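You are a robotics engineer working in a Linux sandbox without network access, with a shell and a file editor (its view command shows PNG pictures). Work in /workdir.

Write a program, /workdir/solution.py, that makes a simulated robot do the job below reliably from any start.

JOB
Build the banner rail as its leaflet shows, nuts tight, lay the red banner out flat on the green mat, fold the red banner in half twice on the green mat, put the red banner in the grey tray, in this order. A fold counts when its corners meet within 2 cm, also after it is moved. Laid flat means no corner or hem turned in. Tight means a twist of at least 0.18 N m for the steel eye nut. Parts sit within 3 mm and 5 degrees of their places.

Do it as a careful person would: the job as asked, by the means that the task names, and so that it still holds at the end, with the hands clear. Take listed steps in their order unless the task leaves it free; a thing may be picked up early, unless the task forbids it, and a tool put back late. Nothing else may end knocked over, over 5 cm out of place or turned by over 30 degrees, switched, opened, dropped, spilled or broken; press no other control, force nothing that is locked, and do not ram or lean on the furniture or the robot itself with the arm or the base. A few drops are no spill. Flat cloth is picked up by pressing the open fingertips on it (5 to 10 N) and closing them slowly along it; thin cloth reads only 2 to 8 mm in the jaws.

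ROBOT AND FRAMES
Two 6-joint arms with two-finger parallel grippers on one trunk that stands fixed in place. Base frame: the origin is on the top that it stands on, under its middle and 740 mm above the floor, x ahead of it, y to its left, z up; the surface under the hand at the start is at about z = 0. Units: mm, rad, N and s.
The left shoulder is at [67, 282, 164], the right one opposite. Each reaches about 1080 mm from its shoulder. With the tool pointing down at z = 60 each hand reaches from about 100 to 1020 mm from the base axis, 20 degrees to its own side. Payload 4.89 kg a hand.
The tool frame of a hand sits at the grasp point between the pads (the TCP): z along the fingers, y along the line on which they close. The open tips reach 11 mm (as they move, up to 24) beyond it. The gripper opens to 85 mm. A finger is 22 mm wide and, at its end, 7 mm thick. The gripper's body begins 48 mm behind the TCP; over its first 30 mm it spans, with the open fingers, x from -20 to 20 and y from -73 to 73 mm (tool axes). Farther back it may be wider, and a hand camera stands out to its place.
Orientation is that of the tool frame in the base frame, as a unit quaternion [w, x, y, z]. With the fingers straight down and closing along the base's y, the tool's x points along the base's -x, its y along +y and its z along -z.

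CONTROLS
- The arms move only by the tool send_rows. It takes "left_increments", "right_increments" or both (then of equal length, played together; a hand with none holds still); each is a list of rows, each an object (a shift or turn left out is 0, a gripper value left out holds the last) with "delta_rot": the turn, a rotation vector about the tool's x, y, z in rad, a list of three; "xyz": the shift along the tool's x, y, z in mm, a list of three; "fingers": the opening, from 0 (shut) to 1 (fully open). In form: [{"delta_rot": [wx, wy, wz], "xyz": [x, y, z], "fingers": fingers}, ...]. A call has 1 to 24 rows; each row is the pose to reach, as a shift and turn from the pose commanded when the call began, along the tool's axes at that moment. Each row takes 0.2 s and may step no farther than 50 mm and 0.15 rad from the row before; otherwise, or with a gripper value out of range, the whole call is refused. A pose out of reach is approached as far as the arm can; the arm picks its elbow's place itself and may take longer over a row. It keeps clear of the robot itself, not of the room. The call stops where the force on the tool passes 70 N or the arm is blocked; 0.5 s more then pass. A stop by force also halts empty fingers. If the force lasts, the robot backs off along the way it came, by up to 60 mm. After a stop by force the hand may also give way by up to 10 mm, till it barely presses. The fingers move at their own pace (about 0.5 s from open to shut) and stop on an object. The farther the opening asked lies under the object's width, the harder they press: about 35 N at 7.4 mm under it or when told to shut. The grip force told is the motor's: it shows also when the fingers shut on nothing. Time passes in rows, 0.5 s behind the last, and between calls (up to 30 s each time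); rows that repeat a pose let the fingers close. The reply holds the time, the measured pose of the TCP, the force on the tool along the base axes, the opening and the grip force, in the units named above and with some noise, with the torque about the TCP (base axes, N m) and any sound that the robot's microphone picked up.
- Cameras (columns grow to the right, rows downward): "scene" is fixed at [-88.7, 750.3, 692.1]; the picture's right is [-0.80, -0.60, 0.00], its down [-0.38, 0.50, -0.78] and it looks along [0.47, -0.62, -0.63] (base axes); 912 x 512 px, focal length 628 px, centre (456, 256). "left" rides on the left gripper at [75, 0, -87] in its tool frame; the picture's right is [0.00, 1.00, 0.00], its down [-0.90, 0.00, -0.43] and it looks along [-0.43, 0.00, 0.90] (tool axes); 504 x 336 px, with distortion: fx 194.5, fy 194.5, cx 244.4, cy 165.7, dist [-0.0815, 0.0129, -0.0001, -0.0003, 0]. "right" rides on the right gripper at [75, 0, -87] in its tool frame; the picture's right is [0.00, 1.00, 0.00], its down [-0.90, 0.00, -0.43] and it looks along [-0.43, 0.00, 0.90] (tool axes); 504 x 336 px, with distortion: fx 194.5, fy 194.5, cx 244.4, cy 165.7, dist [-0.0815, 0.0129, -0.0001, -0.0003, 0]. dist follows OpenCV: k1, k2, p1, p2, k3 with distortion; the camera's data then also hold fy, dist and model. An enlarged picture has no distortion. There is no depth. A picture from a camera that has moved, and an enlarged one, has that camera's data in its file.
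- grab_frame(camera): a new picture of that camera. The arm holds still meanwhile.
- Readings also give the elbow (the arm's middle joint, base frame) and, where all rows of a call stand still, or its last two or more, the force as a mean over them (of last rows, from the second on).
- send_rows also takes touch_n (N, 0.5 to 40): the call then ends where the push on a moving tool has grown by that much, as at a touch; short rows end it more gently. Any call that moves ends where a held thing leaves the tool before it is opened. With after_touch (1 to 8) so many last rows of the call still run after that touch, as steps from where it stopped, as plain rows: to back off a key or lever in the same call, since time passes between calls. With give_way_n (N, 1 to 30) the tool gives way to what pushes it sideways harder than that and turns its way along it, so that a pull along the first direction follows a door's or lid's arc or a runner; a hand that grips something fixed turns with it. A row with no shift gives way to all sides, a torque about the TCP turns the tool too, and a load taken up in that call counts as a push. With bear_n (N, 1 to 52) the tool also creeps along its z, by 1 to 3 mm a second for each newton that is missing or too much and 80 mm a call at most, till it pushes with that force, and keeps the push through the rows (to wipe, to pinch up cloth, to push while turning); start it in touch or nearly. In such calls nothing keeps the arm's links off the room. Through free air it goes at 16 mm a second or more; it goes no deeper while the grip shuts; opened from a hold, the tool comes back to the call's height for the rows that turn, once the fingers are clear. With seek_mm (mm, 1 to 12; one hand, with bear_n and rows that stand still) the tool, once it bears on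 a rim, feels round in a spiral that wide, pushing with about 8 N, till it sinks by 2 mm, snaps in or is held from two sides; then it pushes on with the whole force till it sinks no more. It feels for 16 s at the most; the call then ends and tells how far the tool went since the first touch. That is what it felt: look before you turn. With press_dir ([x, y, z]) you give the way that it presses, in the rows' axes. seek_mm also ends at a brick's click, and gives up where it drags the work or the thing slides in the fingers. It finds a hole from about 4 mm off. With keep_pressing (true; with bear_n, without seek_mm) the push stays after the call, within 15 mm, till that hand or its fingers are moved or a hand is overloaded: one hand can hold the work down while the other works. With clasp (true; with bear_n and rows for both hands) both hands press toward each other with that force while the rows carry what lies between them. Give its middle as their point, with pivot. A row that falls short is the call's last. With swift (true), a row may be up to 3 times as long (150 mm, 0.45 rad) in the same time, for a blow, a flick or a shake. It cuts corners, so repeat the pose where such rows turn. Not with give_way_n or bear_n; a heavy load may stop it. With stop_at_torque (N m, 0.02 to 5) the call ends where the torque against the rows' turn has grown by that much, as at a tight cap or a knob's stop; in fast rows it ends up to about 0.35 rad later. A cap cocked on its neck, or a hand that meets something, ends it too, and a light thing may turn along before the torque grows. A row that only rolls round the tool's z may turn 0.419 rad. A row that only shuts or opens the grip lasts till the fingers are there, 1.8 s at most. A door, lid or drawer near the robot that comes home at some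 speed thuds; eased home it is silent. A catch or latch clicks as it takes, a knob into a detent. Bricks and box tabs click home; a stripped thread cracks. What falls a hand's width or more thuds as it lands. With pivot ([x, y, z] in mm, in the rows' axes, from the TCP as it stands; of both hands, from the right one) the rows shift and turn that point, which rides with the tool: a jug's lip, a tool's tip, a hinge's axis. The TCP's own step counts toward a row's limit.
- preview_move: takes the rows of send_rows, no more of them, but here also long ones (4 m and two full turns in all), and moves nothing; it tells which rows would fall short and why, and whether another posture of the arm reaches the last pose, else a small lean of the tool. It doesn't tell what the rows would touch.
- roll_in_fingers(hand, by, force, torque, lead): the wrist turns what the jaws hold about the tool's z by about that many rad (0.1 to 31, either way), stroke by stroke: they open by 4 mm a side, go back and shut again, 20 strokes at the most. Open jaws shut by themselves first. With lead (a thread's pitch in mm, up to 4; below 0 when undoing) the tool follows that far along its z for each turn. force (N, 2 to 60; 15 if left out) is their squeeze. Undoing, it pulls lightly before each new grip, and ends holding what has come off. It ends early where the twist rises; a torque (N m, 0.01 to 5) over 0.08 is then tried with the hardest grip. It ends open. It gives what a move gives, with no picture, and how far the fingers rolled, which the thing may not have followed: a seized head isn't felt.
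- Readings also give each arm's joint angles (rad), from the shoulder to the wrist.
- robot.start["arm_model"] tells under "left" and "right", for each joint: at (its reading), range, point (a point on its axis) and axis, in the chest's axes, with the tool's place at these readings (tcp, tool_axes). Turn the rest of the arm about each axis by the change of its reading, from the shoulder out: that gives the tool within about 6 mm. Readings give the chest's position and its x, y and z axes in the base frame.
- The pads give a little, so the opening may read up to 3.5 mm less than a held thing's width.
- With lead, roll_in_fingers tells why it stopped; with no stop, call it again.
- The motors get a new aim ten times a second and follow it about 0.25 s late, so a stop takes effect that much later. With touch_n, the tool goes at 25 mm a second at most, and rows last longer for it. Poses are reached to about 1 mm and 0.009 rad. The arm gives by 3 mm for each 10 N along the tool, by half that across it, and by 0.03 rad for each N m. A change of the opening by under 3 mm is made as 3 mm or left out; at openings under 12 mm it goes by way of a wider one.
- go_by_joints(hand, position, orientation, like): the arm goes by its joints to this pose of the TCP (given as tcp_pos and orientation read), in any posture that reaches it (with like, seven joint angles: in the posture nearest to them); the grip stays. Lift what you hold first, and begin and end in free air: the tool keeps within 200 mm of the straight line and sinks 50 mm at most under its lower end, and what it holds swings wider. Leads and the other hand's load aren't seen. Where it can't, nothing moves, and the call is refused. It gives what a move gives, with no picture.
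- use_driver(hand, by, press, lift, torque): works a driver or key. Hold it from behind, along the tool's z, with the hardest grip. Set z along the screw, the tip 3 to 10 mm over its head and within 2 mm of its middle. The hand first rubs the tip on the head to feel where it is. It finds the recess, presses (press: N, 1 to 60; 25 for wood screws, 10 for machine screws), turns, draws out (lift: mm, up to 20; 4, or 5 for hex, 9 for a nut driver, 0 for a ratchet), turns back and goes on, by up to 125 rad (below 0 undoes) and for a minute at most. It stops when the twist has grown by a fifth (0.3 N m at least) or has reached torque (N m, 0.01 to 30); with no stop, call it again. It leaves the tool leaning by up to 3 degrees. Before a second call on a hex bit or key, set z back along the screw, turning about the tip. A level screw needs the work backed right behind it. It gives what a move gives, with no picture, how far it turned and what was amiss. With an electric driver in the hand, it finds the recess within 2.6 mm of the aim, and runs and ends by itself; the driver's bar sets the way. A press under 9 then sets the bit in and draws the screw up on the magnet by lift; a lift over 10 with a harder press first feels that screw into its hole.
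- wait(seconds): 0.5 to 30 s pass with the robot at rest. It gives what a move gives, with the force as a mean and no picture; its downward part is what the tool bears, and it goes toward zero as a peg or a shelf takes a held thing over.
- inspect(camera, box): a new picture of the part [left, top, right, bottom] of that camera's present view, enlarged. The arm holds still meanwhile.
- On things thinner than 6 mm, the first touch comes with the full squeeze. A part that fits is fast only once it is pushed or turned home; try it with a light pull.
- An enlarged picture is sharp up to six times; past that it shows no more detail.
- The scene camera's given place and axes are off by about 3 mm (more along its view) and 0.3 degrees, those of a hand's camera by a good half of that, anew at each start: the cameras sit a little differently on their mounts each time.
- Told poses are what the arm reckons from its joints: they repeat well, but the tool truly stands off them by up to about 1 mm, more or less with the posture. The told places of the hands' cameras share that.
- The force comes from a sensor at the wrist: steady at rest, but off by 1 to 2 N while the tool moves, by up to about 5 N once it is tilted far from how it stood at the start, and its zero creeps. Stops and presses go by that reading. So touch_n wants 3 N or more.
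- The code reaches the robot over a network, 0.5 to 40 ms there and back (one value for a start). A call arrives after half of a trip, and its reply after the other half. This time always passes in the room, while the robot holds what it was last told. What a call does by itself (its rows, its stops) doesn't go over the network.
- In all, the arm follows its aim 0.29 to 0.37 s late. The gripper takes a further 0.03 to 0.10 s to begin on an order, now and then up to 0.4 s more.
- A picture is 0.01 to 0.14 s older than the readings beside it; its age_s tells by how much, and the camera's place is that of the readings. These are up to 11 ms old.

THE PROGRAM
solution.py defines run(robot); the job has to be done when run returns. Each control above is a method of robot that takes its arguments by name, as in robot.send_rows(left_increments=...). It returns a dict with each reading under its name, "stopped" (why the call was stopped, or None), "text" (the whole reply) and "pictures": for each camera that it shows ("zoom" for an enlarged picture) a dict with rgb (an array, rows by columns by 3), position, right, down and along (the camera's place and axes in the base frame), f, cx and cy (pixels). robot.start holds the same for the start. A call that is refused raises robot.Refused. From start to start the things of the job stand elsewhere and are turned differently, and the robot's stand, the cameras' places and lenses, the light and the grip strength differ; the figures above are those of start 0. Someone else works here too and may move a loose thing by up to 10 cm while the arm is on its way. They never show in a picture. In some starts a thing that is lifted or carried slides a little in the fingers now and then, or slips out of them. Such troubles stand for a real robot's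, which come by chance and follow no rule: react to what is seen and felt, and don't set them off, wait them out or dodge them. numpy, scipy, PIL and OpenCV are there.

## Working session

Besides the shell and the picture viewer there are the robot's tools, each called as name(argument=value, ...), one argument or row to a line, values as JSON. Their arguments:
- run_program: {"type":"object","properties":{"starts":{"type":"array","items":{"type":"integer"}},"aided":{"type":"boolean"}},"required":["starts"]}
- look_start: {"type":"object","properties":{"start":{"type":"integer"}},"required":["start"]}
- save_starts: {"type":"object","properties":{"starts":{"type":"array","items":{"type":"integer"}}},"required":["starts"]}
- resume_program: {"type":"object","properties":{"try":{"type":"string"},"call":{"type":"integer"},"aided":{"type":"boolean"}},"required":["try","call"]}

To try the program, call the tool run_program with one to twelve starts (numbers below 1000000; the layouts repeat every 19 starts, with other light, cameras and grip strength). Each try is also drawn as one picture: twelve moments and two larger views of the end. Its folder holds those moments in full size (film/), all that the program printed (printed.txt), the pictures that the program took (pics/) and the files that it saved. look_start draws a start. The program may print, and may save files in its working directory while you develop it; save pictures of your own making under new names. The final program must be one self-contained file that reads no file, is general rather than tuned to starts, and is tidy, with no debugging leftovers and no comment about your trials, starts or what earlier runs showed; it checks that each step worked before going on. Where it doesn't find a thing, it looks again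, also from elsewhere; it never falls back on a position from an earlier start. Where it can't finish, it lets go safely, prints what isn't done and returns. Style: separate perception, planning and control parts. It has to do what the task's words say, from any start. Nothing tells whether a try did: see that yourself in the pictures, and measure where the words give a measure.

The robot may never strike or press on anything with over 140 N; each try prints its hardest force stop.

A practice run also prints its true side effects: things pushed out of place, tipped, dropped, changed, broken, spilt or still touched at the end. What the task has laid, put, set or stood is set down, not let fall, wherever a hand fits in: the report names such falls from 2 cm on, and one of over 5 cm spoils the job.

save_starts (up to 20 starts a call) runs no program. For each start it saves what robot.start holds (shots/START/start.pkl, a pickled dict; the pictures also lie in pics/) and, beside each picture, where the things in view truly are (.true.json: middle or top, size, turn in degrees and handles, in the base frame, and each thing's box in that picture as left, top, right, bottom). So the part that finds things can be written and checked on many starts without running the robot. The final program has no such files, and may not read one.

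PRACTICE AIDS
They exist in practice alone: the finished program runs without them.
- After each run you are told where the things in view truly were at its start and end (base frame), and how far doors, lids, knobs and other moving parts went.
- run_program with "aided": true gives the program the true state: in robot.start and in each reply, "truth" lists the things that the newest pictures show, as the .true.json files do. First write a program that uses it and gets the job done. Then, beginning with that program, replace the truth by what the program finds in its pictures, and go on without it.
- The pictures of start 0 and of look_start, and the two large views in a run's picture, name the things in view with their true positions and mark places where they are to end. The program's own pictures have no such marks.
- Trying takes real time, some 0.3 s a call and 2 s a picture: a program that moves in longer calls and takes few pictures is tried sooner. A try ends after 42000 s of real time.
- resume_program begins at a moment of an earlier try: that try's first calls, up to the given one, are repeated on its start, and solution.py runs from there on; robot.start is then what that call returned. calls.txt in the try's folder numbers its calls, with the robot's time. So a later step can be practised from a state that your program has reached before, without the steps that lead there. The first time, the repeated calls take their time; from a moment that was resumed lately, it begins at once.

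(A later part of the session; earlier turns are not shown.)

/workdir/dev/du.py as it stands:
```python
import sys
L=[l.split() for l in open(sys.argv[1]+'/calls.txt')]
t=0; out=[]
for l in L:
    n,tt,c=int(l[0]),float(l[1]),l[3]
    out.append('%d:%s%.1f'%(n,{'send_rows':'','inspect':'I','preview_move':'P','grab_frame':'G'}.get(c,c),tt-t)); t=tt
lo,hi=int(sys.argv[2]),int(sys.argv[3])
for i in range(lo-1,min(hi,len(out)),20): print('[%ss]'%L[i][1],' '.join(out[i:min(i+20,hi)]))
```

View /workdir/runs/086_start2016/film.png

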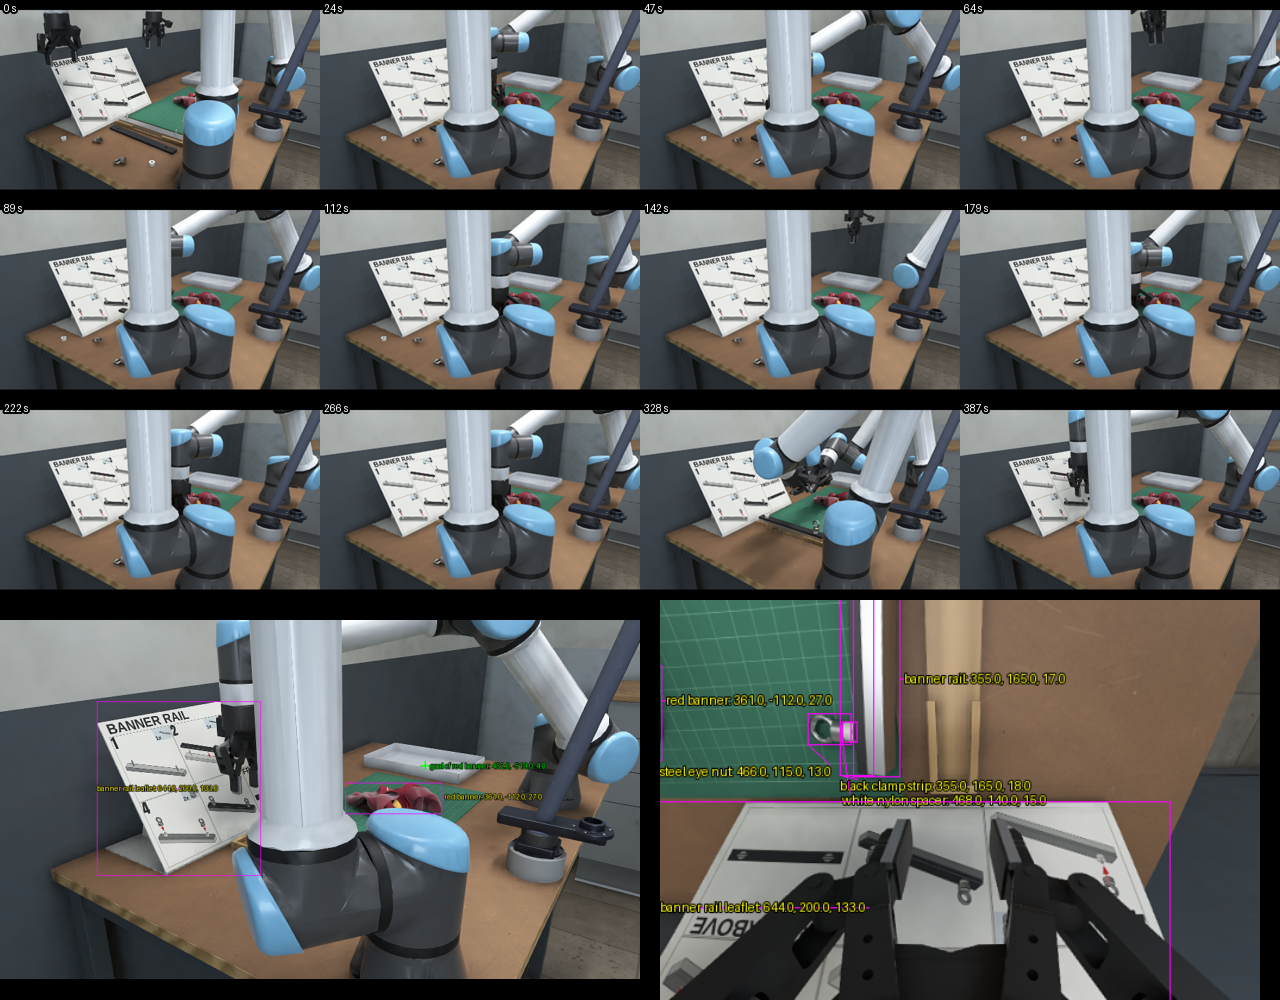

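View /workdir/runs/086_start2019/film.png

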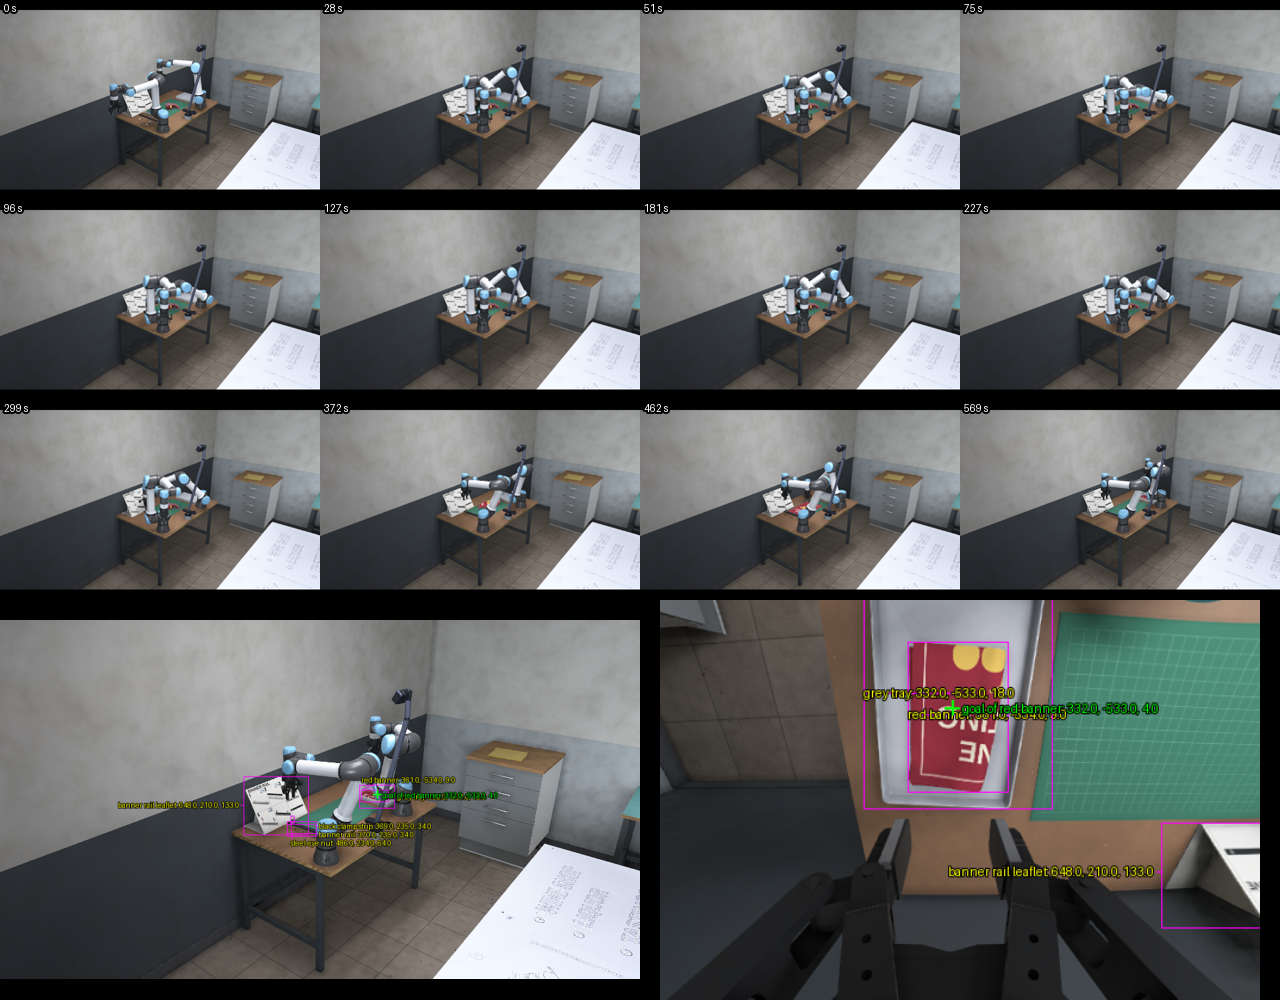

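```bash
cd /workdir && cat src/60_rail.py
```

```text
# ======================================================================================
# Control: handling the parts of the kit
# ======================================================================================

LEFT_PARK = (at_height(ARM_BASE["left"] + 480 * direction(2.25), 350), tool(2.25))
RIGHT_STANDBY = (vec(380, -330, 300), tool(0))
OVERVIEW = (vec(345, 0, 440), tool(0))
# Poses from which the table is searched, each with the areas (middle, half size) enlarged from there.
SEARCHES = (
    ((vec(450, 170, 360), tool(0)), ((380, 350, 105, 210), (560, 350, 105, 210), (430, -30, 160, 200))),
    ((vec(230, 170, 360), tool(math.pi, -0.15)), ((210, 350, 105, 210), (30, 300, 105, 200), (140, -30, 160, 200))),
    ((vec(330, 260, 300), tool(math.pi / 2, -0.15)), ((160, 400, 180, 130), (480, 400, 180, 130), (330, 200, 250, 100))),
    ((vec(400, -300, 360), tool(0)), ((380, -300, 170, 250), (380, -600, 170, 150))),
)


class Bench:
    """Finds, takes and sets down the parts of the kit, and keeps the idle arm out of the way."""

    def __init__(self, arms, eyes, scene):
        self.arms, self.eyes, self.scene = arms, eyes, scene
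        self.held = None

    def clear_for(self, hand):
        idle = other(hand)
        pose = LEFT_PARK if idle == "left" else RIGHT_STANDBY
        if norm(self.arms.position(idle) - pose[0]) > 30:
            self.arms.travel({idle: pose}, 200)

    def reach(self, hand, position, axes, clearance=140.0, **options):
        self.arms.travel({hand: (position, axes)}, clearance, **options)

    def overview(self):
        for shift in (vec(0, 0, 0), vec(40, -120, 30), vec(-40, 60, 30)):
            self.arms.travel({"left": LEFT_PARK, "right": (OVERVIEW[0] + shift, OVERVIEW[1])},
                             340 if self.scene.mat is None else 200)
            view = self.eyes.whole("right")
            mat = find_mat([view])
            if mat:
                self.scene.overview, self.scene.mat = view, mat
                self.scene.leaflet = self.arms.leaflet = find_leaflet(view, mat)
                self.scene.tray = find_tray(view, beside(mat), vec(260, 200))
                return
        raise Failed("the green mat was not found")

    def search(self, enough, strip_is_loose=False):
        """Looks over the table, pose by pose, until enough() holds."""
        scene, views = self.scene, []
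        self.clear_for("right")
        scene.parts = []
        for pose, areas in SEARCHES:
            self.arms.travel({"right": pose}, 200)
            new = [(self.eyes.area("right", vec(x, y), vec(dx, dy)), vec(x, y), vec(dx, dy)) for x, y, dx, dy in areas]
            views += [view for view, _, _ in new]
            if strip_is_loose:
                if not scene.studs:
                    scene.rail = find_bar(views, RAIL_TOP, RAIL_SIZE, True) or scene.rail
                scene.strip = find_strip(views)
                if scene.strip:
                    scene.strip.floor = scene.floor_at(scene.strip.xy)
            covered = [Box(box.xy, box.angle, box.size + 14) for box in scene.covered()]
            for view, centre, half in new:
                for xy in find_specks(view, centre, half + 25, covered, scene.posts):
                    if all(norm(xy - part.xy) > 25 for part in scene.parts):
                        part = fit_part(self.eyes.spot("right", at_height(xy, 10), 40), xy, scene.floor_at(xy))
                        if part and scene.rail_is_clear_of(part):
                            scene.note(part)
            if len(views) > 3 * strip_is_loose and enough():
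                return True
        return False

    def calibrate(self):
        """Measures how the right camera sits on its hand, by turning it over the mat's grid."""
        for _ in range(2):
            spot, pictures = at_height(self.scene.free_spot((60, 60)).xy, MAT_TOP), []
            for roll, height, aside in ((-2.3, 80, 0), (-0.75, 45, 0), (0.8, 80, 0), (2.35, 45, 0), (2.35, 170, 60)):
                yaw = arm_heading("right", spot) + roll
                self.reach("right", spot + at_height(direction(yaw) * aside, height), tool(yaw), 0 if pictures else 200)
                pictures.append(self.eyes.spot("right", spot, 30).picture)
            mount, disagreement = calibrate_mount(pictures, spot)
            if disagreement < 0.8:
                self.eyes.mount["right"] = mount
                return
            self.overview()

    def look_down(self, point, radius):
        """A picture from close above with the right hand, which leans where it cannot stand upright."""
        self.clear_for("right")
        yaw = heading(point[:2] - ARM_BASE["right"])
        for yaw, pitch in ((0.0, 0.0), (yaw, -0.3), (yaw, -0.6)):
            axes = tool(yaw, pitch)
            position = point + at_height(direction(yaw) * 20, 0) - 75 * axes[:, 2]
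            if reach_margin("right", position, axes) > 5 and norm(position[:2] - ARM_BASE["left"]) > 190:
                break
        self.reach("right", position, axes, 120)
        return self.eyes.spot("right", point, radius)

    def choose_grasp(self, part):
        for grasp in grasp_options(part, self.scene)[:60]:
            route = self.arms.route(grasp.hand, (grasp.hover, grasp.axes), 140.0)
            self.clear_for(grasp.hand)
            if self.arms.can_follow(grasp.hand, route[1:] + [(grasp.position, grasp.axes)]):
                return grasp
        self.scene.forget(part.xy)
        raise Mishap(f"no hand reaches the {part.kind}")

    def check_from_hover(self, grasp):
        """The part as seen from above the grasp."""
        part = grasp.part
        view = self.eyes.spot(grasp.hand, at_height(part.xy, part.floor + 10), 38)
        if part.kind == "strip":
            seen = fit_outline(view, strip_sides(part.floor), part.xy, 6, part.angle + vec(-0.03, 0, 0.03))
            aside = abs((seen.xy - part.xy) @ across(direction(part.angle)))
            seen = part if seen.score > 0.3 and aside < (1.5 if grasp.is_plain() else 6) else None
        else:
            self.scene.forget(part.xy)
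            seen = fit_part(view, part.xy, part.floor)
            if seen:
                self.scene.note(seen)
        if seen is None:
            self.scene.parts = []
            raise Mishap(f"the {part.kind} is no longer where it was seen")
        return seen

    def take(self, part):
        """Grips and lifts a part; returns the grasp."""
        for _ in range(3):
            grasp = self.choose_grasp(part)
            self.reach(grasp.hand, grasp.hover, grasp.axes, opening=grasp.hold.opening)
            seen = self.check_from_hover(grasp)
            if seen.kind == part.kind and norm(seen.xy - part.xy) < 10 and (
                    part.kind == "flat spacer" or abs(math.sin(seen.angle - part.angle)) < 0.35):
                return self.grip(grasp.renewed(seen))
            part = seen
        raise Mishap(f"the {part.kind} looks different at each look")

    def grip(self, grasp):
        arms, hand = self.arms, grasp.hand
        arms.move(hand, grasp.position - 36 * grasp.axes[:, 2], grasp.axes)
        arms.move(hand, grasp.position, grasp.axes, touch_n=8)
        if norm(arms.position(hand) - grasp.position) < 3:
            arms.move(hand, opening=0)
            if self.holds(grasp):
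                grasp.position, grasp.axes = arms.position(hand), arms.axes(hand)
                self.held = grasp
                self.scene.forget(grasp.part.xy)
                arms.move(hand, grasp.position + 8 * UP - 25 * grasp.axes[:, 2], step=20)
                self.expect_held()
                return grasp
        self.scene.missed.append(grasp)
        self.let_go(hand, grasp.hold.opening + 4)
        raise Mishap(f"the fingers missed the {grasp.part.kind}")

    def holds(self, grasp):
        return -3.6 < self.arms.width(grasp.hand) - grasp.hold.width < 1.5

    def expect_held(self):
        if not self.holds(self.held):
            raise Mishap(f"the {self.held.part.kind} slipped")

    def lower(self, hand, position, touch_n=5.0):
        """Goes straight down to a touch, a little past the position at most; returns how far above it ended."""
        self.arms.move(hand, position - 3 * UP, touch_n=touch_n)
        return self.arms.position(hand)[2] - position[2]

    def let_go(self, hand, opening):
        self.arms.move(hand, opening=opening)
        self.arms.shift(hand, -50 * self.arms.axes(hand)[:, 2])
        if self.held and self.held.hand == hand:
            self.held = None

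    def set_aside(self):
        """Puts the held part on a bare spot of the mat, turned so that the right hand takes it easily."""
        grasp = self.held
        part, hand = grasp.part, grasp.hand
        spot = self.scene.free_spot(STRIP_SIZE + 20 if part.kind == "strip" else (70, 70))
        turns = np.arange(0, 6, math.pi / 3) if part.kind == "flat spacer" else spot.angle - part.angle + vec(0, math.pi)
        poses = []
        for turned in turns:
            axes = turn(UP * turned) @ (leaned(grasp.axes, grasp.towards, -0.9) if part.kind == "tipped spacer" else grasp.axes)
            offset = axes @ grasp.axes.T @ (grasp.position - at_height(part.xy, part.floor + 7))
            position = at_height(spot.xy, MAT_TOP + 7) + offset
            cramped = max(0.0, 30 - reach_margin(hand, position, axes))
            poses.append((abs(wrist_roll(hand, position, axes)) + cramped, turned, position, axes))
        _, turned, position, axes = min(poses, key=lambda pose: pose[0])
        self.clear_for(hand)
        self.reach(hand, position + 16 * UP, axes, 130 if self.scene.posts else 95, step=60)
        self.expect_held()
        self.lower(hand, position - 5 * UP, 4.0)
        placed = Sighting(spot.xy, part.angle + turned, 1.0, part.kind.replace("tipped", "flat"), MAT_TOP)
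        if part.kind == "strip":
            self.scene.strip = placed
        else:
            self.scene.note(placed)
        self.let_go(hand, grasp.hold.opening + 6)

    def drag_aside(self, strip):
        """Presses on the strip and draws it away from the rail; from the groove beside the mat it goes lengthwise."""
        arms, rail = self.arms, self.scene.rail
        along, side = rail.local(strip.xy)
        position, axes = by_tips(at_height(strip.xy, STRIP_THICKNESS), tool(rail.angle))
        self.clear_for("right")
        self.reach("right", position + STUD_TOP * UP, axes, opening=0)
        in_groove = self.lower("right", position, 4.0) < 1 and self.scene.mat.outside(strip.xy) < 20
        goal = rail.point(-200, side) if in_groove else rail.point(along, side + math.copysign(45, side))
        arms.shift("right", at_height(goal - strip.xy, 0), step=norm(goal - strip.xy) / 18, bear_n=8)
        arms.move("right", arms.position("right") + 60 * UP)

    def stand_up(self):
        """Hands a lying nut to the left hand, which holds it by its eye and stands it on the mat."""
        arms, grasp, part = self.arms, self.held, self.held.part
        foot, axis, _ = part_frame(part.kind, part.xy, part.angle, part.floor)
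        eye_in_hand = grasp.axes.T @ (foot + EYE_HEIGHT * axis - grasp.position) * (1, 0, 1)
        axis_in_hand = unit(grasp.axes.T @ axis * (1, 0, 1))
        spot = self.scene.free_spot((70, 70)).xy
        side = 1 if axis_in_hand[0] < 0 else -1
        giving = tool(side * math.pi / 2, -side * 0.93)
        axis = giving @ axis_in_hand
        taking = np.c_[-1 * vec(1, 0, 0), np.cross(axis, vec(1, 0, 0)), -axis]
        meeting = at_height(spot, 150)
        self.reach("right", meeting - giving @ eye_in_hand, giving, 140, step=70)
        self.expect_held()
        arms.travel({"left": (meeting + 75 * axis, taking)}, 300, opening=26)
        arms.move("left", arms.position("right") + arms.axes("right") @ eye_in_hand + 16 * axis, taking, step=25)
        arms.move("left", opening=0)
        taken = Grasp(Sighting(spot, 0.0, 1.0, "standing nut", MAT_TOP), HOLDS["standing nut"][0], "left", 0.0)
        if not self.holds(taken):
            self.let_go("left", 30)
            raise Mishap("the left hand missed the nut's eye")
        self.let_go("right", 40)
        self.held = taken
        arms.move("right", at_height(spot + vec(0, -260), 220), tool(side * math.pi / 2, -side * 0.3), step=70, swing=0.2)
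        arms.move("left", taken.position + 12 * UP, taken.axes, step=35)
        self.expect_held()
        self.lower("left", taken.position - 10 * UP, 4.0)
        self.scene.note(taken.part)
        self.let_go("left", 26)

    def recover(self):
        """After a mishap: sets down what is still held, and forgets places that may have changed."""
        arms, grasp = self.arms, self.held
        if grasp and self.holds(grasp):
            try:
                self.set_aside()
            except Mishap:
                self.lower(grasp.hand, at_height(arms.position(grasp.hand), 26), 4.0)
        if self.held:
            self.let_go(grasp.hand, grasp.hold.opening + 6)
            self.scene.parts = []


# ======================================================================================
# Control: building the rail
# ======================================================================================

STRIP_TOP = RAIL_TOP + STRIP_THICKNESS
WRIST_RANGE = 2.85
THREAD_OVERRUN = 0.1  # the thread takes whole half turns and this much more; the eyes end along the rail
THREAD_PITCH, SNUG_TORQUE, TIGHT_TORQUE = 1.0, 0.13, 0.33


class RailBuilder:
    """Puts the strip, the spacers and the eye nuts on the rail's studs, as the leaflet shows."""

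    def __init__(self, arms, eyes, scene, bench):
        self.arms, self.eyes, self.scene, self.bench = arms, eyes, scene, bench
        self.home = []

    def build(self):
        self.find_kit()
        self.bench.calibrate()
        self.achieve(self.fit_strip, self.has_strip, "the strip is not on the rail")
        for index in range(2):
            self.achieve(lambda: self.fit_spacer(index), lambda: self.has_spacer(index), "a spacer is not on its stud")
        for index in range(2):
            self.achieve(lambda: self.fit_nut(index), lambda: len(self.scene.posts) > index, "an eye nut is not tight")

    def achieve(self, step, is_done, complaint):
        """Repeats a step until its result is seen."""
        for attempt in range(12):
            try:
                if attempt and is_done():
                    return
                step()
            except Mishap as mishap:
                print("trying again:", mishap)
                self.bench.recover()
        raise Failed(complaint)

    def find_kit(self):
        if not self.bench.search(lambda: self.scene.rail and self.scene.strip, strip_is_loose=True):
            raise Failed("the rail and its strip were not both found")

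    def look_at_stud(self, xy, foot):
        """Where the stud near xy stands, and whether the strip and a spacer are on it."""
        view = self.bench.look_down(at_height(xy, STUD_TOP - 10), 32)
        seen = fit_outline(view, stud(foot), xy, 9, blur=0.6)
        if seen.score < 0.25:
            raise Mishap("a stud was not seen")
        light = max(shade_round(view, at_height(seen.xy + side * 22 * self.scene.rail.basis[0], STRIP_TOP), 4.0)[1]
                    for side in (-1, 1))
        return seen.xy, light < 0.28, is_white(view, Sighting(seen.xy, 0.0, 1.0, "flat spacer", STRIP_TOP))

    def measure_rail(self, foot):
        """Measures both studs; tells whether the strip lies on them."""
        looks = [self.look_at_stud(self.scene.rail.point(s * STUD_OFFSET), foot) for s in (-1, 1)]
        span = looks[1][0] - looks[0][0]
        if abs(norm(span) - 2 * STUD_OFFSET) > 2:
            raise Mishap("the studs were not seen clearly")
        self.scene.studs = [look[0] for look in looks]
        self.home = self.home or list(self.scene.studs)
        self.scene.rail = Box(np.mean(self.scene.studs, 0), heading(span), RAIL_SIZE)
        return all(look[1] for look in looks)

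    def measure_strip(self):
        strip, holes = self.scene.strip, []
        for angle in (strip.angle, strip.angle + math.pi):
            hole = at_height(strip.xy + STUD_OFFSET * direction(angle), strip.floor + STRIP_THICKNESS)
            view = self.bench.look_down(hole, 43)
            holes.append(fit_outline(view, strip_end(strip.floor), hole[:2], 9, angle + vec(-0.04, 0, 0.04), 0.6))
        span = holes[0].xy - holes[1].xy
        if min(hole.score for hole in holes) < 0.25 or abs(norm(span) - 2 * STUD_OFFSET) > 2.5:
            raise Mishap("the strip's holes were not seen")
        return Sighting((holes[0].xy + holes[1].xy) / 2, heading(span), 1.0, "strip", strip.floor)

    def fit_strip(self):
        """Puts the strip on the studs; one that cannot be gripped as it lies is only drawn aside."""
        bench, scene = self.bench, self.scene
        if scene.strip is None:
            self.find_kit()
        cradle, half = scene.covered()[0], STRIP_SIZE[0] / 2 * direction(scene.strip.angle)
        if scene.strip.kind != "strip" or cradle.outside(scene.strip.xy) < 30:
            return bench.drag_aside(scene.strip)
        leaning = cradle.outside(scene.strip.xy + np.outer(np.linspace(-1, 1, 13), half)).min() < 12
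        if leaning or not bench.choose_grasp(scene.strip).is_plain():
            bench.take(scene.strip)
            bench.set_aside()
        scene.studs = []
        self.measure_rail(RAIL_TOP)
        grasp = bench.take(self.measure_strip())
        self.thread_on(scene.rail.xy, RAIL_TOP, wrap(scene.rail.angle - grasp.part.angle, math.pi))
        bench.let_go("right", grasp.hold.opening)

    def has_strip(self):
        self.scene.strip = None
        try:
            return self.measure_rail(STRIP_TOP)
        except Mishap:
            return False

    def thread_on(self, xy, seat, turned):
        """Lowers the held part, turned by this angle, over the studs until its underside is at the seat."""
        arms, bench, grasp = self.arms, self.bench, self.bench.held
        offset = grasp.axes.T @ (at_height(grasp.part.xy, grasp.part.floor) - grasp.position) * (1, 0, 1)
        axes = turn(UP * turned) @ grasp.axes
        seated = at_height(xy, seat) - axes @ offset
        above = seated + (STUD_TOP + 3 - seat) * UP
        bench.reach("right", above + 8 * UP, axes, above[2] + (40 if self.scene.posts else 15), step=60)
        arms.move("right", above, axes, step=12)
        bench.expect_held()
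        if bench.lower("right", seated) > 1.3 and bench.holds(grasp):
            arms.roll("right", 0, 1, bear_n=8, seek_mm=3)
        if not bench.holds(grasp) or not -4 < arms.position("right")[2] - seated[2] < 2.2:
            arms.move("right", at_height(arms.position("right"), above[2] + 10), step=15)
            raise Mishap(f"the {grasp.part.kind} did not go on")

    def fetch(self, kind, lying):
        """Gets a part of this kind into the right hand, upright; returns the grasp."""
        bench, scene = self.bench, self.scene

        def wanted():
            return [part for part in scene.parts if part.kind in (kind, lying)]

        for _ in range(4):
            if not wanted() and not bench.search(wanted):
                raise Failed(f"no {kind.split()[1]} was found")
            grasp = bench.take(min(wanted(), key=lambda part: (part.kind != kind, norm(part.xy - scene.mat.xy))))
            if grasp.is_plain() and grasp.part.kind == kind:
                return grasp
            if grasp.is_plain() and grasp.part.kind == "lying nut":
                bench.stand_up()
            else:
                bench.set_aside()
        raise Mishap(f"no {kind} is in the hand")

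    def fit_spacer(self, index):
        grasp = self.fetch("flat spacer", "tipped spacer")
        self.thread_on(self.scene.studs[index], STRIP_TOP, -grasp.yaw)
        self.bench.let_go("right", grasp.hold.opening)

    def has_spacer(self, index):
        self.scene.studs[index], _, seen = self.look_at_stud(self.scene.studs[index], STRIP_TOP + SPACER_HEIGHT)
        return seen

    def fit_nut(self, index):
        seat = STRIP_TOP + SPACER_HEIGHT
        if self.scene.posts:
            self.scene.studs[index] = self.look_at_stud(self.scene.studs[index], seat)[0]
        grasp = self.fetch("standing nut", "lying nut")
        wound = arm_heading("right", at_height(self.scene.studs[index], 90)) + WRIST_RANGE
        yaw = wound - (wound - self.scene.rail.angle - THREAD_OVERRUN) % math.pi
        self.thread_on(self.scene.studs[index], STUD_TOP - 2.2, yaw - grasp.yaw)
        self.screw_down(self.home[index])
        self.scene.posts.append(at_height(self.home[index], seat + EYE_HEIGHT + EYE_RADIUS + EYE_WIRE))

    def screw_down(self, home):
        """Starts the thread under a light push, then turns the nut half a turn at a time until it is tight."""
        arms = self.arms
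        arms.roll("right", 0, 1, bear_n=6)
        height, turned = arms.position("right")[2], WRIST_RANGE - arms.joints("right")[-1]
        arms.roll("right", turned, 0.39, bear_n=6)
        for _ in range(18):
            if not self.regrip(home, height - THREAD_PITCH * turned / (2 * math.pi)):
                break
            rest, start = arms.twist("right"), arms.joints("right")[-1]
            snug = arms.roll("right", math.pi, 0.4, bear_n=4, stop_at_torque=SNUG_TORQUE)["stopped"]
            if snug and self.tighten(rest):
                self.bench.let_go("right", 40)
                if turned < 3 * 2 * math.pi:
                    raise Failed("an eye nut jammed before it was down")
                return
            turned += arms.joints("right")[-1] - start
        self.bench.let_go("right", 40)
        raise Mishap("the nut did not come tight")

    def regrip(self, xy, height):
        """Lets the nut's eye go, turns back by half a turn and takes it again."""
        position, axes = at_height(xy, height), leveled(self.arms.aim["right"][1])
        stages = [(position, axes, None), (None, None, 40)]
        stages += [(None, axes @ turn(UP * -math.pi * k / 2)) for k in (1, 2)] + [(None, None, 0)]
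        self.arms.follow([{"right": stage} for stage in stages], swing=0.42)
        return self.bench.holds(self.bench.held)

    def tighten(self, rest):
        """Turns on slowly; tells whether the full twist was reached before the wrist ran out of room."""
        arms = self.arms
        while arms.joints("right")[-1] < 2.9:
            twist = arms.twist("right") - rest
            if twist < -0.06:
                arms.roll("right", 0.07, 0.04)
            elif twist > TIGHT_TORQUE - 0.04 or arms.roll("right", min(0.7, 3.0 - arms.joints("right")[-1]), 0.03,
                                                         stop_at_torque=TIGHT_TORQUE - twist)["stopped"]:
                return True
        return False
```

```bash
cd /workdir && cat src/50_arms.py && cat src/80_run.py
```

```text
# ======================================================================================
# Control: the two arms
# ======================================================================================

class Arms:
    """Moves the hands to poses in the base frame and keeps the newest readings."""

    ROWS = 24
    GIVE = 0.4  # mm for each newton along the tool

    def __init__(self, robot):
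        self.robot = robot
        self.state = robot.start
        self.leaflet = None
        self.aim = {hand: (self.position(hand), self.axes(hand)) for hand in HANDS}

    def call(self, control, **arguments):
        try:
            reply = getattr(self.robot, control)(**arguments)
        except self.robot.Refused as refusal:
            raise Mishap(f"the robot refused {control}: {refusal}") from refusal
        if "left_tcp_pos" in reply:
            self.state = reply
        return reply

    def position(self, hand):
        return np.array(self.state[hand + "_tcp_pos"], float)

    def axes(self, hand):
        w, x, y, z = self.state[hand + "_orientation"]
        return Rotation.from_quat([x, y, z, w]).as_matrix()

    def width(self, hand):
        return float(self.state[hand + "_width"])

    def force(self, hand):
        return np.array(self.state.get(hand + "_mean force", self.state[hand + "_ft_force"]), float)

    def twist(self, hand):
        return float(self.state[hand + "_ft_torque"][2])

    def joints(self, hand):
        return np.array(self.state[hand + "_joint angles"], float)

    def rows(self, hand, poses):
        """The rows for poses (position, axes, opening or None), counted from the commanded pose."""
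        p0, r0 = self.aim[hand]
        return [{"xyz": (r0.T @ (p - p0)).tolist(), "delta_rot": rotvec_of(r0.T @ r).tolist(),
                 **({} if opening is None else {"fingers": float(np.clip(opening / 85.0, 0, 1))})}
                for p, r, opening in poses]

    def note_aim(self, hand, asked, stopped, pressing):
        """Keeps track of the commanded pose, which stops and presses move away from the pose asked."""
        (p, r), force = (self.position(hand), self.axes(hand)), self.force(hand)
        if stopped or norm(p - asked[0]) > 2.5 + self.GIVE * norm(force) + 100 * pressing:
            asked = (p, r)
        if pressing:
            self.aim[hand] = (asked[0] + r[:, 2] * ((p - self.GIVE * force - asked[0]) @ r[:, 2]), asked[1])
        else:
            trust = 0.25 * (norm(force) < 2.5)
            self.aim[hand] = (asked[0] + trust * (p - asked[0]), asked[1] @ turn(trust * rotvec_of(asked[1].T @ r)))

    def play(self, tracks, **options):
        """Runs equally long lists of (position, axes, opening or None), one pose a row."""
        for first in range(0, len(next(iter(tracks.values()))), self.ROWS):
            parts = {hand: poses[first:first + self.ROWS] for hand, poses in tracks.items()}
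            reply = self.call("send_rows", **{hand + "_increments": self.rows(hand, poses)
                                              for hand, poses in parts.items()}, **options)
            for hand, poses in parts.items():
                self.note_aim(hand, poses[-1], reply["stopped"], "bear_n" in options)
            if reply["stopped"] or any(norm(self.aim[hand][0] - poses[-1][0]) > 2 for hand, poses in parts.items()):
                break
        return reply

    def follow(self, stages, step=48.0, swing=0.145, **options):
        """Passes through stages, each {hand: (position, axes, opening)}; None keeps a value."""
        hands = [hand for hand in HANDS if any(hand in stage for stage in stages)]
        now = dict(self.aim)
        tracks = {hand: [] for hand in hands}
        for stage in stages:
            legs = {}
            for hand in hands:
                p0, r0 = now[hand]
                p, r, opening = (tuple(stage.get(hand, ())) + (None,) * 3)[:3]
                now[hand] = (p0 if p is None else np.asarray(p, float), r0 if r is None else r)
                legs[hand] = (p0, r0, now[hand][0] - p0, rotvec_of(r0.T @ now[hand][1]), opening)
            pace = stage.get("step", step)
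            count = max([stage.get("rows", 1)] + [
                math.ceil(max(norm(leg[2]) / pace, norm(leg[3]) / swing) - 1e-6) for leg in legs.values()])
            for hand, (p0, r0, shift, rotation, opening) in legs.items():
                tracks[hand] += [(p0 + shift * k / count, r0 @ turn(rotation * k / count), opening)
                                 for k in range(1, count + 1)]
        if max([step] + [stage.get("step", 0) for stage in stages]) > 50 or swing > 0.15:
            options["swift"] = True
        return self.play(tracks, **options)

    def move(self, hand, position=None, axes=None, opening=None, **options):
        return self.follow([{hand: (position, axes, opening)}], **options)

    def shift(self, hand, offset, opening=None, **options):
        return self.move(hand, self.aim[hand][0] + offset, None, opening, **options)

    def roll(self, hand, angle, pace, **options):
        """Turns a hand about its own axis, by pace a row."""
        (p, r), count = self.aim[hand], max(2, math.ceil(abs(angle) / pace))
        return self.play({hand: [(p, r @ turn(UP * angle * k / count), None) for k in range(1, count + 1)]}, **options)

    def route(self, hand, goal, clearance):
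        return plan_route(hand, self.aim[hand], goal, clearance, self.leaflet)

    def travel(self, goals, clearance=140.0, step=90.0, swing=0.3, opening=None):
        """Takes hands to {hand: (position, axes)} in arcs, no lower than clearance on the way."""
        routes = {hand: self.route(hand, goal, clearance) for hand, goal in goals.items()}
        costs = {hand: np.cumsum([0.0] + [
            max(norm(b[0] - a[0]) / step, norm(rotvec_of(a[1].T @ b[1])) / swing, 1e-4)
            for a, b in zip(route, route[1:])]) for hand, route in routes.items()}
        count = math.ceil(max(cost[-1] for cost in costs.values()) + 0.8)
        shares = np.cumsum([0.6] + [1.0] * (count - 2) + [0.6])[:count]
        tracks = {}
        for hand, route in routes.items():
            marks = np.interp(shares / shares[-1] * costs[hand][-1], costs[hand], np.arange(len(route)))
            tracks[hand] = []
            for mark in marks:
                k = min(int(mark), len(route) - 2)
                (p0, r0), (p1, r1), part = route[k], route[k + 1], mark - k
                tracks[hand].append((p0 + (p1 - p0) * part, r0 @ turn(rotvec_of(r0.T @ r1) * part), opening))
        stopped = self.play(tracks, **({"swift": True} if step > 48 or swing > 0.145 else {}))["stopped"]
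        if stopped:
            raise Mishap(f"a move was cut short: {stopped}")
        if 6 < max(norm(self.position(hand) - goal[0]) for hand, goal in goals.items()) < 40:
            self.follow([goals])
        for hand, goal in goals.items():
            self.expect_at(hand, goal[0])

    def expect_at(self, hand, position, tolerance=10.0):
        if norm(self.position(hand) - position) > tolerance:
            raise Mishap(f"the {hand} hand did not get where it was sent")

    def edge_aside(self, hand):
        """Shifts a hand that is up against the robot itself, the first way that is free; tells whether one was."""
        position, axes = self.aim[hand]
        outward = at_height(unit((position - WRIST_TO_TCP * axes[:, 2])[:2] - ARM_BASE[hand]), 0)
        for way in (outward, vec(1, 0, 0), vec(0, SIDE[hand], 0), -outward, vec(0, -SIDE[hand], 0)):
            if self.can_follow(hand, [(position + 25 * way, axes)]):
                self.shift(hand, 25 * way)
                return True
        return False

    def can_follow(self, hand, poses):
        rows = self.rows(hand, [(p, r, None) for p, r in poses])
        return self.call("preview_move", **{hand + "_increments": rows})["text"].startswith("every row")


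# ======================================================================================
# The job
# ======================================================================================

def let_go_safely(bench, banner):
    """Sets down whatever is held and lifts the hands clear."""
    try:
        if bench.held:
            bench.recover()
        elif bench.scene.mat:
            banner.fingers.recover()
    except (Mishap, Failed) as trouble:
        print("the hands are not clear:", trouble)


def run(robot):
    arms, scene = Arms(robot), Scene()
    eyes = Eyes(arms)
    bench, banner = Bench(arms, eyes, scene), BannerJob(arms, eyes, scene)
    undone = "the rail, and laying out, folding and putting away the banner"
    try:
        bench.overview()
        RailBuilder(arms, eyes, scene, bench).build()
        undone = "the banner is not folded in the tray"
        banner.do()
    except (Mishap, Failed) as trouble:
        let_go_safely(bench, banner)
        print(f"not done: {undone} ({trouble})")
    else:
        print("done: the rail is built and the banner lies folded in the tray")
```

```bash
cd /workdir && ls runs/086_start2016 runs/086_start2016/film; ls runs/086_start2016/pics | tr '\n' ' '; echo; cat runs/086_start2016/printed.txt; python dev/du.py runs/086_start2016 225 262; cat dev/pk.py; cat dev/build.sh; ls dev
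```

```text
runs/086_start2016:
calls.txt
film
film.png
pics
printed.txt
solution.py

runs/086_start2016/film:
00_0s.png
01_24s.png
02_47s.png
03_64s.png
04_89s.png
05_112s.png
06_142s.png
07_179s.png
08_222s.png
09_266s.png
10_328s.png
11_387s.png
000_left.json 000_left.png 000_right.json 000_right.png 000_scene.json 000_scene.png 001_left.json 001_left.png 002_right.json 002_right.png 004_right.json 004_right.png 007_zoom.json 007_zoom.png 008_zoom.json 008_zoom.png 009_zoom.json 009_zoom.png 010_zoom.json 010_zoom.png 011_zoom.json 011_zoom.png 012_zoom.json 012_zoom.png 015_zoom.json 015_zoom.png 016_zoom.json 016_zoom.png 017_zoom.json 017_zoom.png 018_zoom.json 018_zoom.png 019_zoom.json 019_zoom.png 020_zoom.json 020_zoom.png 021_zoom.json 021_zoom.png 025_zoom.json 025_zoom.png 027_zoom.json 027_zoom.png 029_zoom.json 029_zoom.png 032_zoom.json 032_zoom.png 034_zoom.json 034_zoom.png 038_zoom.json 038_zoom.png 041_zoom.json 041_zoom.png 043_zoom.json 043_zoom.png 045_zoom.json 045_zoom.png 048_zoom.json 048_zoom.png 057_zoom.json 057_zoom.png 060_zoom.json 060_zoom.png 062_zoom.json 062_zoom.png 063_zoom.json 063_zoom.png 064_zoom.json 064_zoom.png 065_zoom.json 065_zoom.png 066_zoom.json 066_zoom.png 067_zoom.json 067_zoom.png 070_zoom.json 070_zoom.png 071_zoom.json 071_zoom.png 072_zoom.json 072_zoom.png 073_zoom.json 073_zoom.png 074_zoom.json 074_zoom.png 076_zoom.json 076_zoom.png 081_zoom.json 081_zoom.png 083_zoom.json 083_zoom.png 085_zoom.json 085_zoom.png 088_zoom.json 088_zoom.png 091_zoom.json 091_zoom.png 105_zoom.json 105_zoom.png 107_zoom.json 107_zoom.png 111_zoom.json 111_zoom.png 124_zoom.json 124_zoom.png 130_zoom.json 130_zoom.png 145_zoom.json 145_zoom.png 158_zoom.json 158_zoom.png 161_zoom.json 161_zoom.png 173_zoom.json 173_zoom.png 195_zoom.json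 195_zoom.png 237_zoom.json 237_zoom.png 240_zoom.json 240_zoom.png 250_zoom.json 250_zoom.png 252_zoom.json 252_zoom.png 253_zoom.json 253_zoom.png 254_zoom.json 254_zoom.png 255_zoom.json 255_zoom.png 259_zoom.json 259_zoom.png 279_zoom.json 279_zoom.png 296_zoom.json 296_zoom.png 298_zoom.json 298_zoom.png 300_zoom.json 300_zoom.png 302_zoom.json 302_zoom.png 304_zoom.json 304_zoom.png 306_zoom.json 306_zoom.png 308_zoom.json 308_zoom.png 310_zoom.json 310_zoom.png 312_zoom.json 312_zoom.png 314_zoom.json 314_zoom.png 
trying again: the fingers missed the strip
trying again: a move was cut short: stopped in row 7 (right hand): the held thing left the tool; the commanded pose is now the measured one
trying again: the standing nut did not go on
trying again: a stud was not seen
trying again: a stud was not seen
trying again: a stud was not seen
trying again: a stud was not seen
trying again: a stud was not seen
trying again: a stud was not seen
trying again: a stud was not seen
trying again: a stud was not seen
trying again: a stud was not seen
trying again: a stud was not seen
not done: the rail, and laying out, folding and putting away the banner (an eye nut is not tight)
[318.5s] 225:1.1 226:1.1 227:2.5 228:4.1 229:1.2 230:1.1 231:1.1 232:1.0 233:2.4 234:2.0 235:1.5 236:1.1 237:1.1 238:4.4 239:P0.0 240:2.1 241:I0.0 242:2.0 243:2.1 244:1.1
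[351.5s] 245:1.1 246:3.4 247:0.9 248:1.1 249:5.9 250:1.1 251:2.0 252:4.0 253:1.0 254:1.1 255:2.9 256:I0.1 257:1.0 258:I0.0 259:1.0 260:I0.1 261:0.9 262:I0.1
import sys,cv2,numpy as np,glob,os,pickle
def sheet(files,cols=3,scale=1.0,out='/workdir/view/a.png'):
    ims=[]
    for f in files:
        if f.endswith('.pkl'):
            d=pickle.load(open(f,'rb')); im=(cv2.imdecode(d['pic']['png'],1) if 'png' in d['pic'] else d['pic']['rgb'])[:,:,::-1].copy()
        else: im=cv2.imread(f)
        im=cv2.resize(im,(int(504*scale),int(504*scale*im.shape[0]/im.shape[1])),interpolation=cv2.INTER_AREA if scale<=1 else cv2.INTER_CUBIC)
        tag=[p for p in f.split('/') if 'start' in p]
        cv2.putText(im,(tag[0].split('start')[1] if tag else '')+' '+os.path.basename(f)[:-4],(4,14),0,0.45,(0,255,255),1)
        ims.append(im)
    H=max(i.shape[0] for i in ims)
    ims=[np.pad(i,((0,H-i.shape[0]),(0,0),(0,0))) for i in ims]
    while len(ims)%cols: ims.append(ims[0]*0)
    cv2.imwrite(out,np.vstack([np.hstack(ims[i:i+cols]) for i in range(0,len(ims),cols)]))
if __name__=='__main__':
    sheet(sys.argv[3:],int(sys.argv[1]),float(sys.argv[2]))
#!/bin/sh
cd /workdir; extra=""; for n in "$@"; do extra="$extra dev/$n.py"; done
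cat src/*.py dev/hooks.py $extra > solution.py && python -c "import ast;ast.parse(open('solution.py').read())"
an1.py
an10.py
an11.py
an12.py
an13.py
an14.py
an15.py
an16.py
an2.py
an3.py
an4.py
an5.py
an6.py
an7.py
an8.py
an9.py
base0.py
bg.sh
build.sh
c1.py
c2.py
c3.py
c4.py
c5.py
cl.py
cu.py
devlib.py
dr.py
du.py
e2.py
e3.py
e4.py
e5.py
e6.py
e7.py
e8.py
e9.py
eh.py
f1.py
f2.py
f2a.py
f3.py
f4.py
fe.py
fr.py
fv.py
g1.py
g2.py
g3.py
g4.py
g5.py
g6.py
g7.py
g8.py
g8_047.py
g8_048.py
g8_049.py
g8_050.py
g8_052.py
g8_053.py
g8_054.py
g8_hem.py
g8_spine2.py
g9.py
glib.py
gm.sh
hooks.py
hp.py
last.sh
lib.py
mk.sh
mock.py
p1.py
p2.py
p3.py
pk.py
pv.py
r1.py
r2.py
rp.py
rq.py
s1.py
s2.py
s3.py
s4.py
s5.py
sc.py
sheet.py
sim.py
sp.py
sq.py
st.py
sv.py
sv2.py
t1.py
t2.py
t3.py
t4.py
t5.py
t6.py
t7.py
t8.py
t9.py
tc1.py
tk.py
tm.py
tq.py
tr.py
ts.py
tt1.py
tt2.py
tz.py
u0.py
u1.py
u2.py
u3.py
ulib.py
v1.py
v2.py
v3.py
v4.py
v5.py
v6.py
w1.py
```

```bash
cd /workdir && ls runs/086_start2019/film; ls runs/086_start2019/pics | tr '\n' ' '; echo; cat runs/086_start2019/printed.txt; python dev/du.py runs/086_start2019 100 240
```

```text
00_0s.png
01_28s.png
02_51s.png
03_75s.png
04_96s.png
05_127s.png
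06_181s.png
07_227s.png
08_299s.png
09_372s.png
10_462s.png
11_569s.png
000_left.json 000_left.png 000_right.json 000_right.png 000_scene.json 000_scene.png 001_left.json 001_left.png 002_right.json 002_right.png 004_right.json 004_right.png 007_zoom.json 007_zoom.png 008_zoom.json 008_zoom.png 009_zoom.json 009_zoom.png 010_zoom.json 010_zoom.png 011_zoom.json 011_zoom.png 012_zoom.json 012_zoom.png 015_zoom.json 015_zoom.png 016_zoom.json 016_zoom.png 017_zoom.json 017_zoom.png 018_zoom.json 018_zoom.png 019_zoom.json 019_zoom.png 020_zoom.json 020_zoom.png 023_zoom.json 023_zoom.png 025_zoom.json 025_zoom.png 027_zoom.json 027_zoom.png 030_zoom.json 030_zoom.png 032_zoom.json 032_zoom.png 036_zoom.json 036_zoom.png 039_zoom.json 039_zoom.png 041_zoom.json 041_zoom.png 043_zoom.json 043_zoom.png 046_zoom.json 046_zoom.png 060_zoom.json 060_zoom.png 062_zoom.json 062_zoom.png 066_zoom.json 066_zoom.png 079_zoom.json 079_zoom.png 083_zoom.json 083_zoom.png 096_zoom.json 096_zoom.png 100_zoom.json 100_zoom.png 123_zoom.json 123_zoom.png 170_zoom.json 170_zoom.png 173_zoom.json 173_zoom.png 195_zoom.json 195_zoom.png 237_zoom.json 237_zoom.png 239_zoom.json 239_zoom.png 247_zoom.json 247_zoom.png 249_zoom.json 249_zoom.png 262_zoom.json 262_zoom.png 266_zoom.json 266_zoom.png 268_zoom.json 268_zoom.png 276_zoom.json 276_zoom.png 278_zoom.json 278_zoom.png 289_zoom.json 289_zoom.png 292_zoom.json 292_zoom.png 303_zoom.json 303_zoom.png 305_zoom.json 305_zoom.png 315_zoom.json 315_zoom.png 317_zoom.json 317_zoom.png 318_zoom.json 318_zoom.png 319_zoom.json 319_zoom.png 320_zoom.json 320_zoom.png 322_zoom.json 322_zoom.png 331_zoom.json 331_zoom.png 336_zoom.json 336_zoom.png 343_zoom.json 343_zoom.png 345_right.json 345_right.png 347_zoom.json 347_zoom.png 358_right.json 358_right.png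 362_zoom.json 362_zoom.png 
done: the rail is built and the banner lies folded in the tray
[114.7s] 100:1.0 101:5.1 102:P0.0 103:2.0 104:I0.0 105:2.0 106:2.1 107:1.2 108:1.0 109:3.3 110:0.8 111:1.1 112:10.5 113:1.0 114:3.4 115:3.3 116:2.4 117:3.5 118:2.4 119:3.8
[166.1s] 120:2.5 121:3.6 122:2.5 123:3.2 124:2.5 125:3.4 126:2.5 127:3.2 128:2.4 129:3.3 130:2.4 131:3.4 132:2.5 133:3.6 134:2.9 135:3.5 136:1.6 137:1.0 138:1.2 139:1.0
[216.8s] 140:1.0 141:2.3 142:I0.0 143:P0.2 144:4.1 145:I0.0 146:2.0 147:2.0 148:1.0 149:1.1 150:2.3 151:4.9 152:1.2 153:1.3 154:1.8 155:1.1 156:1.5 157:2.1 158:1.4 159:1.1
[249.2s] 160:1.0 161:4.2 162:P0.0 163:2.0 164:I0.1 165:2.0 166:2.1 167:1.0 168:1.0 169:3.4 170:0.8 171:1.1 172:15.5 173:1.0 174:3.7 175:3.5 176:2.4 177:3.4 178:2.5 179:3.6
[305.0s] 180:2.5 181:3.2 182:2.5 183:3.4 184:2.4 185:3.3 186:2.4 187:3.4 188:2.5 189:3.6 190:2.5 191:3.4 192:2.5 193:3.2 194:2.9 195:3.4 196:1.5 197:1.1 198:1.0 199:1.0
[357.4s] 200:3.2 201:I0.0 202:1.8 203:I0.0 204:1.3 205:3.0 206:1.2 207:3.8 208:3.7 209:1.7 210:I0.1 211:1.4 212:I0.0 213:1.3 214:2.6 215:1.2 216:3.0 217:1.3 218:1.2 219:1.2
[390.2s] 220:3.0 221:2.5 222:1.0 223:1.6 224:I0.0 225:2.5 226:1.2 227:1.8 228:I0.1 229:1.5 230:I0.0 231:1.3 232:3.0 233:1.2 234:3.8 235:3.7 236:1.6 237:I0.0 238:1.5 239:I0.0
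[419.7s] 240:1.2
```

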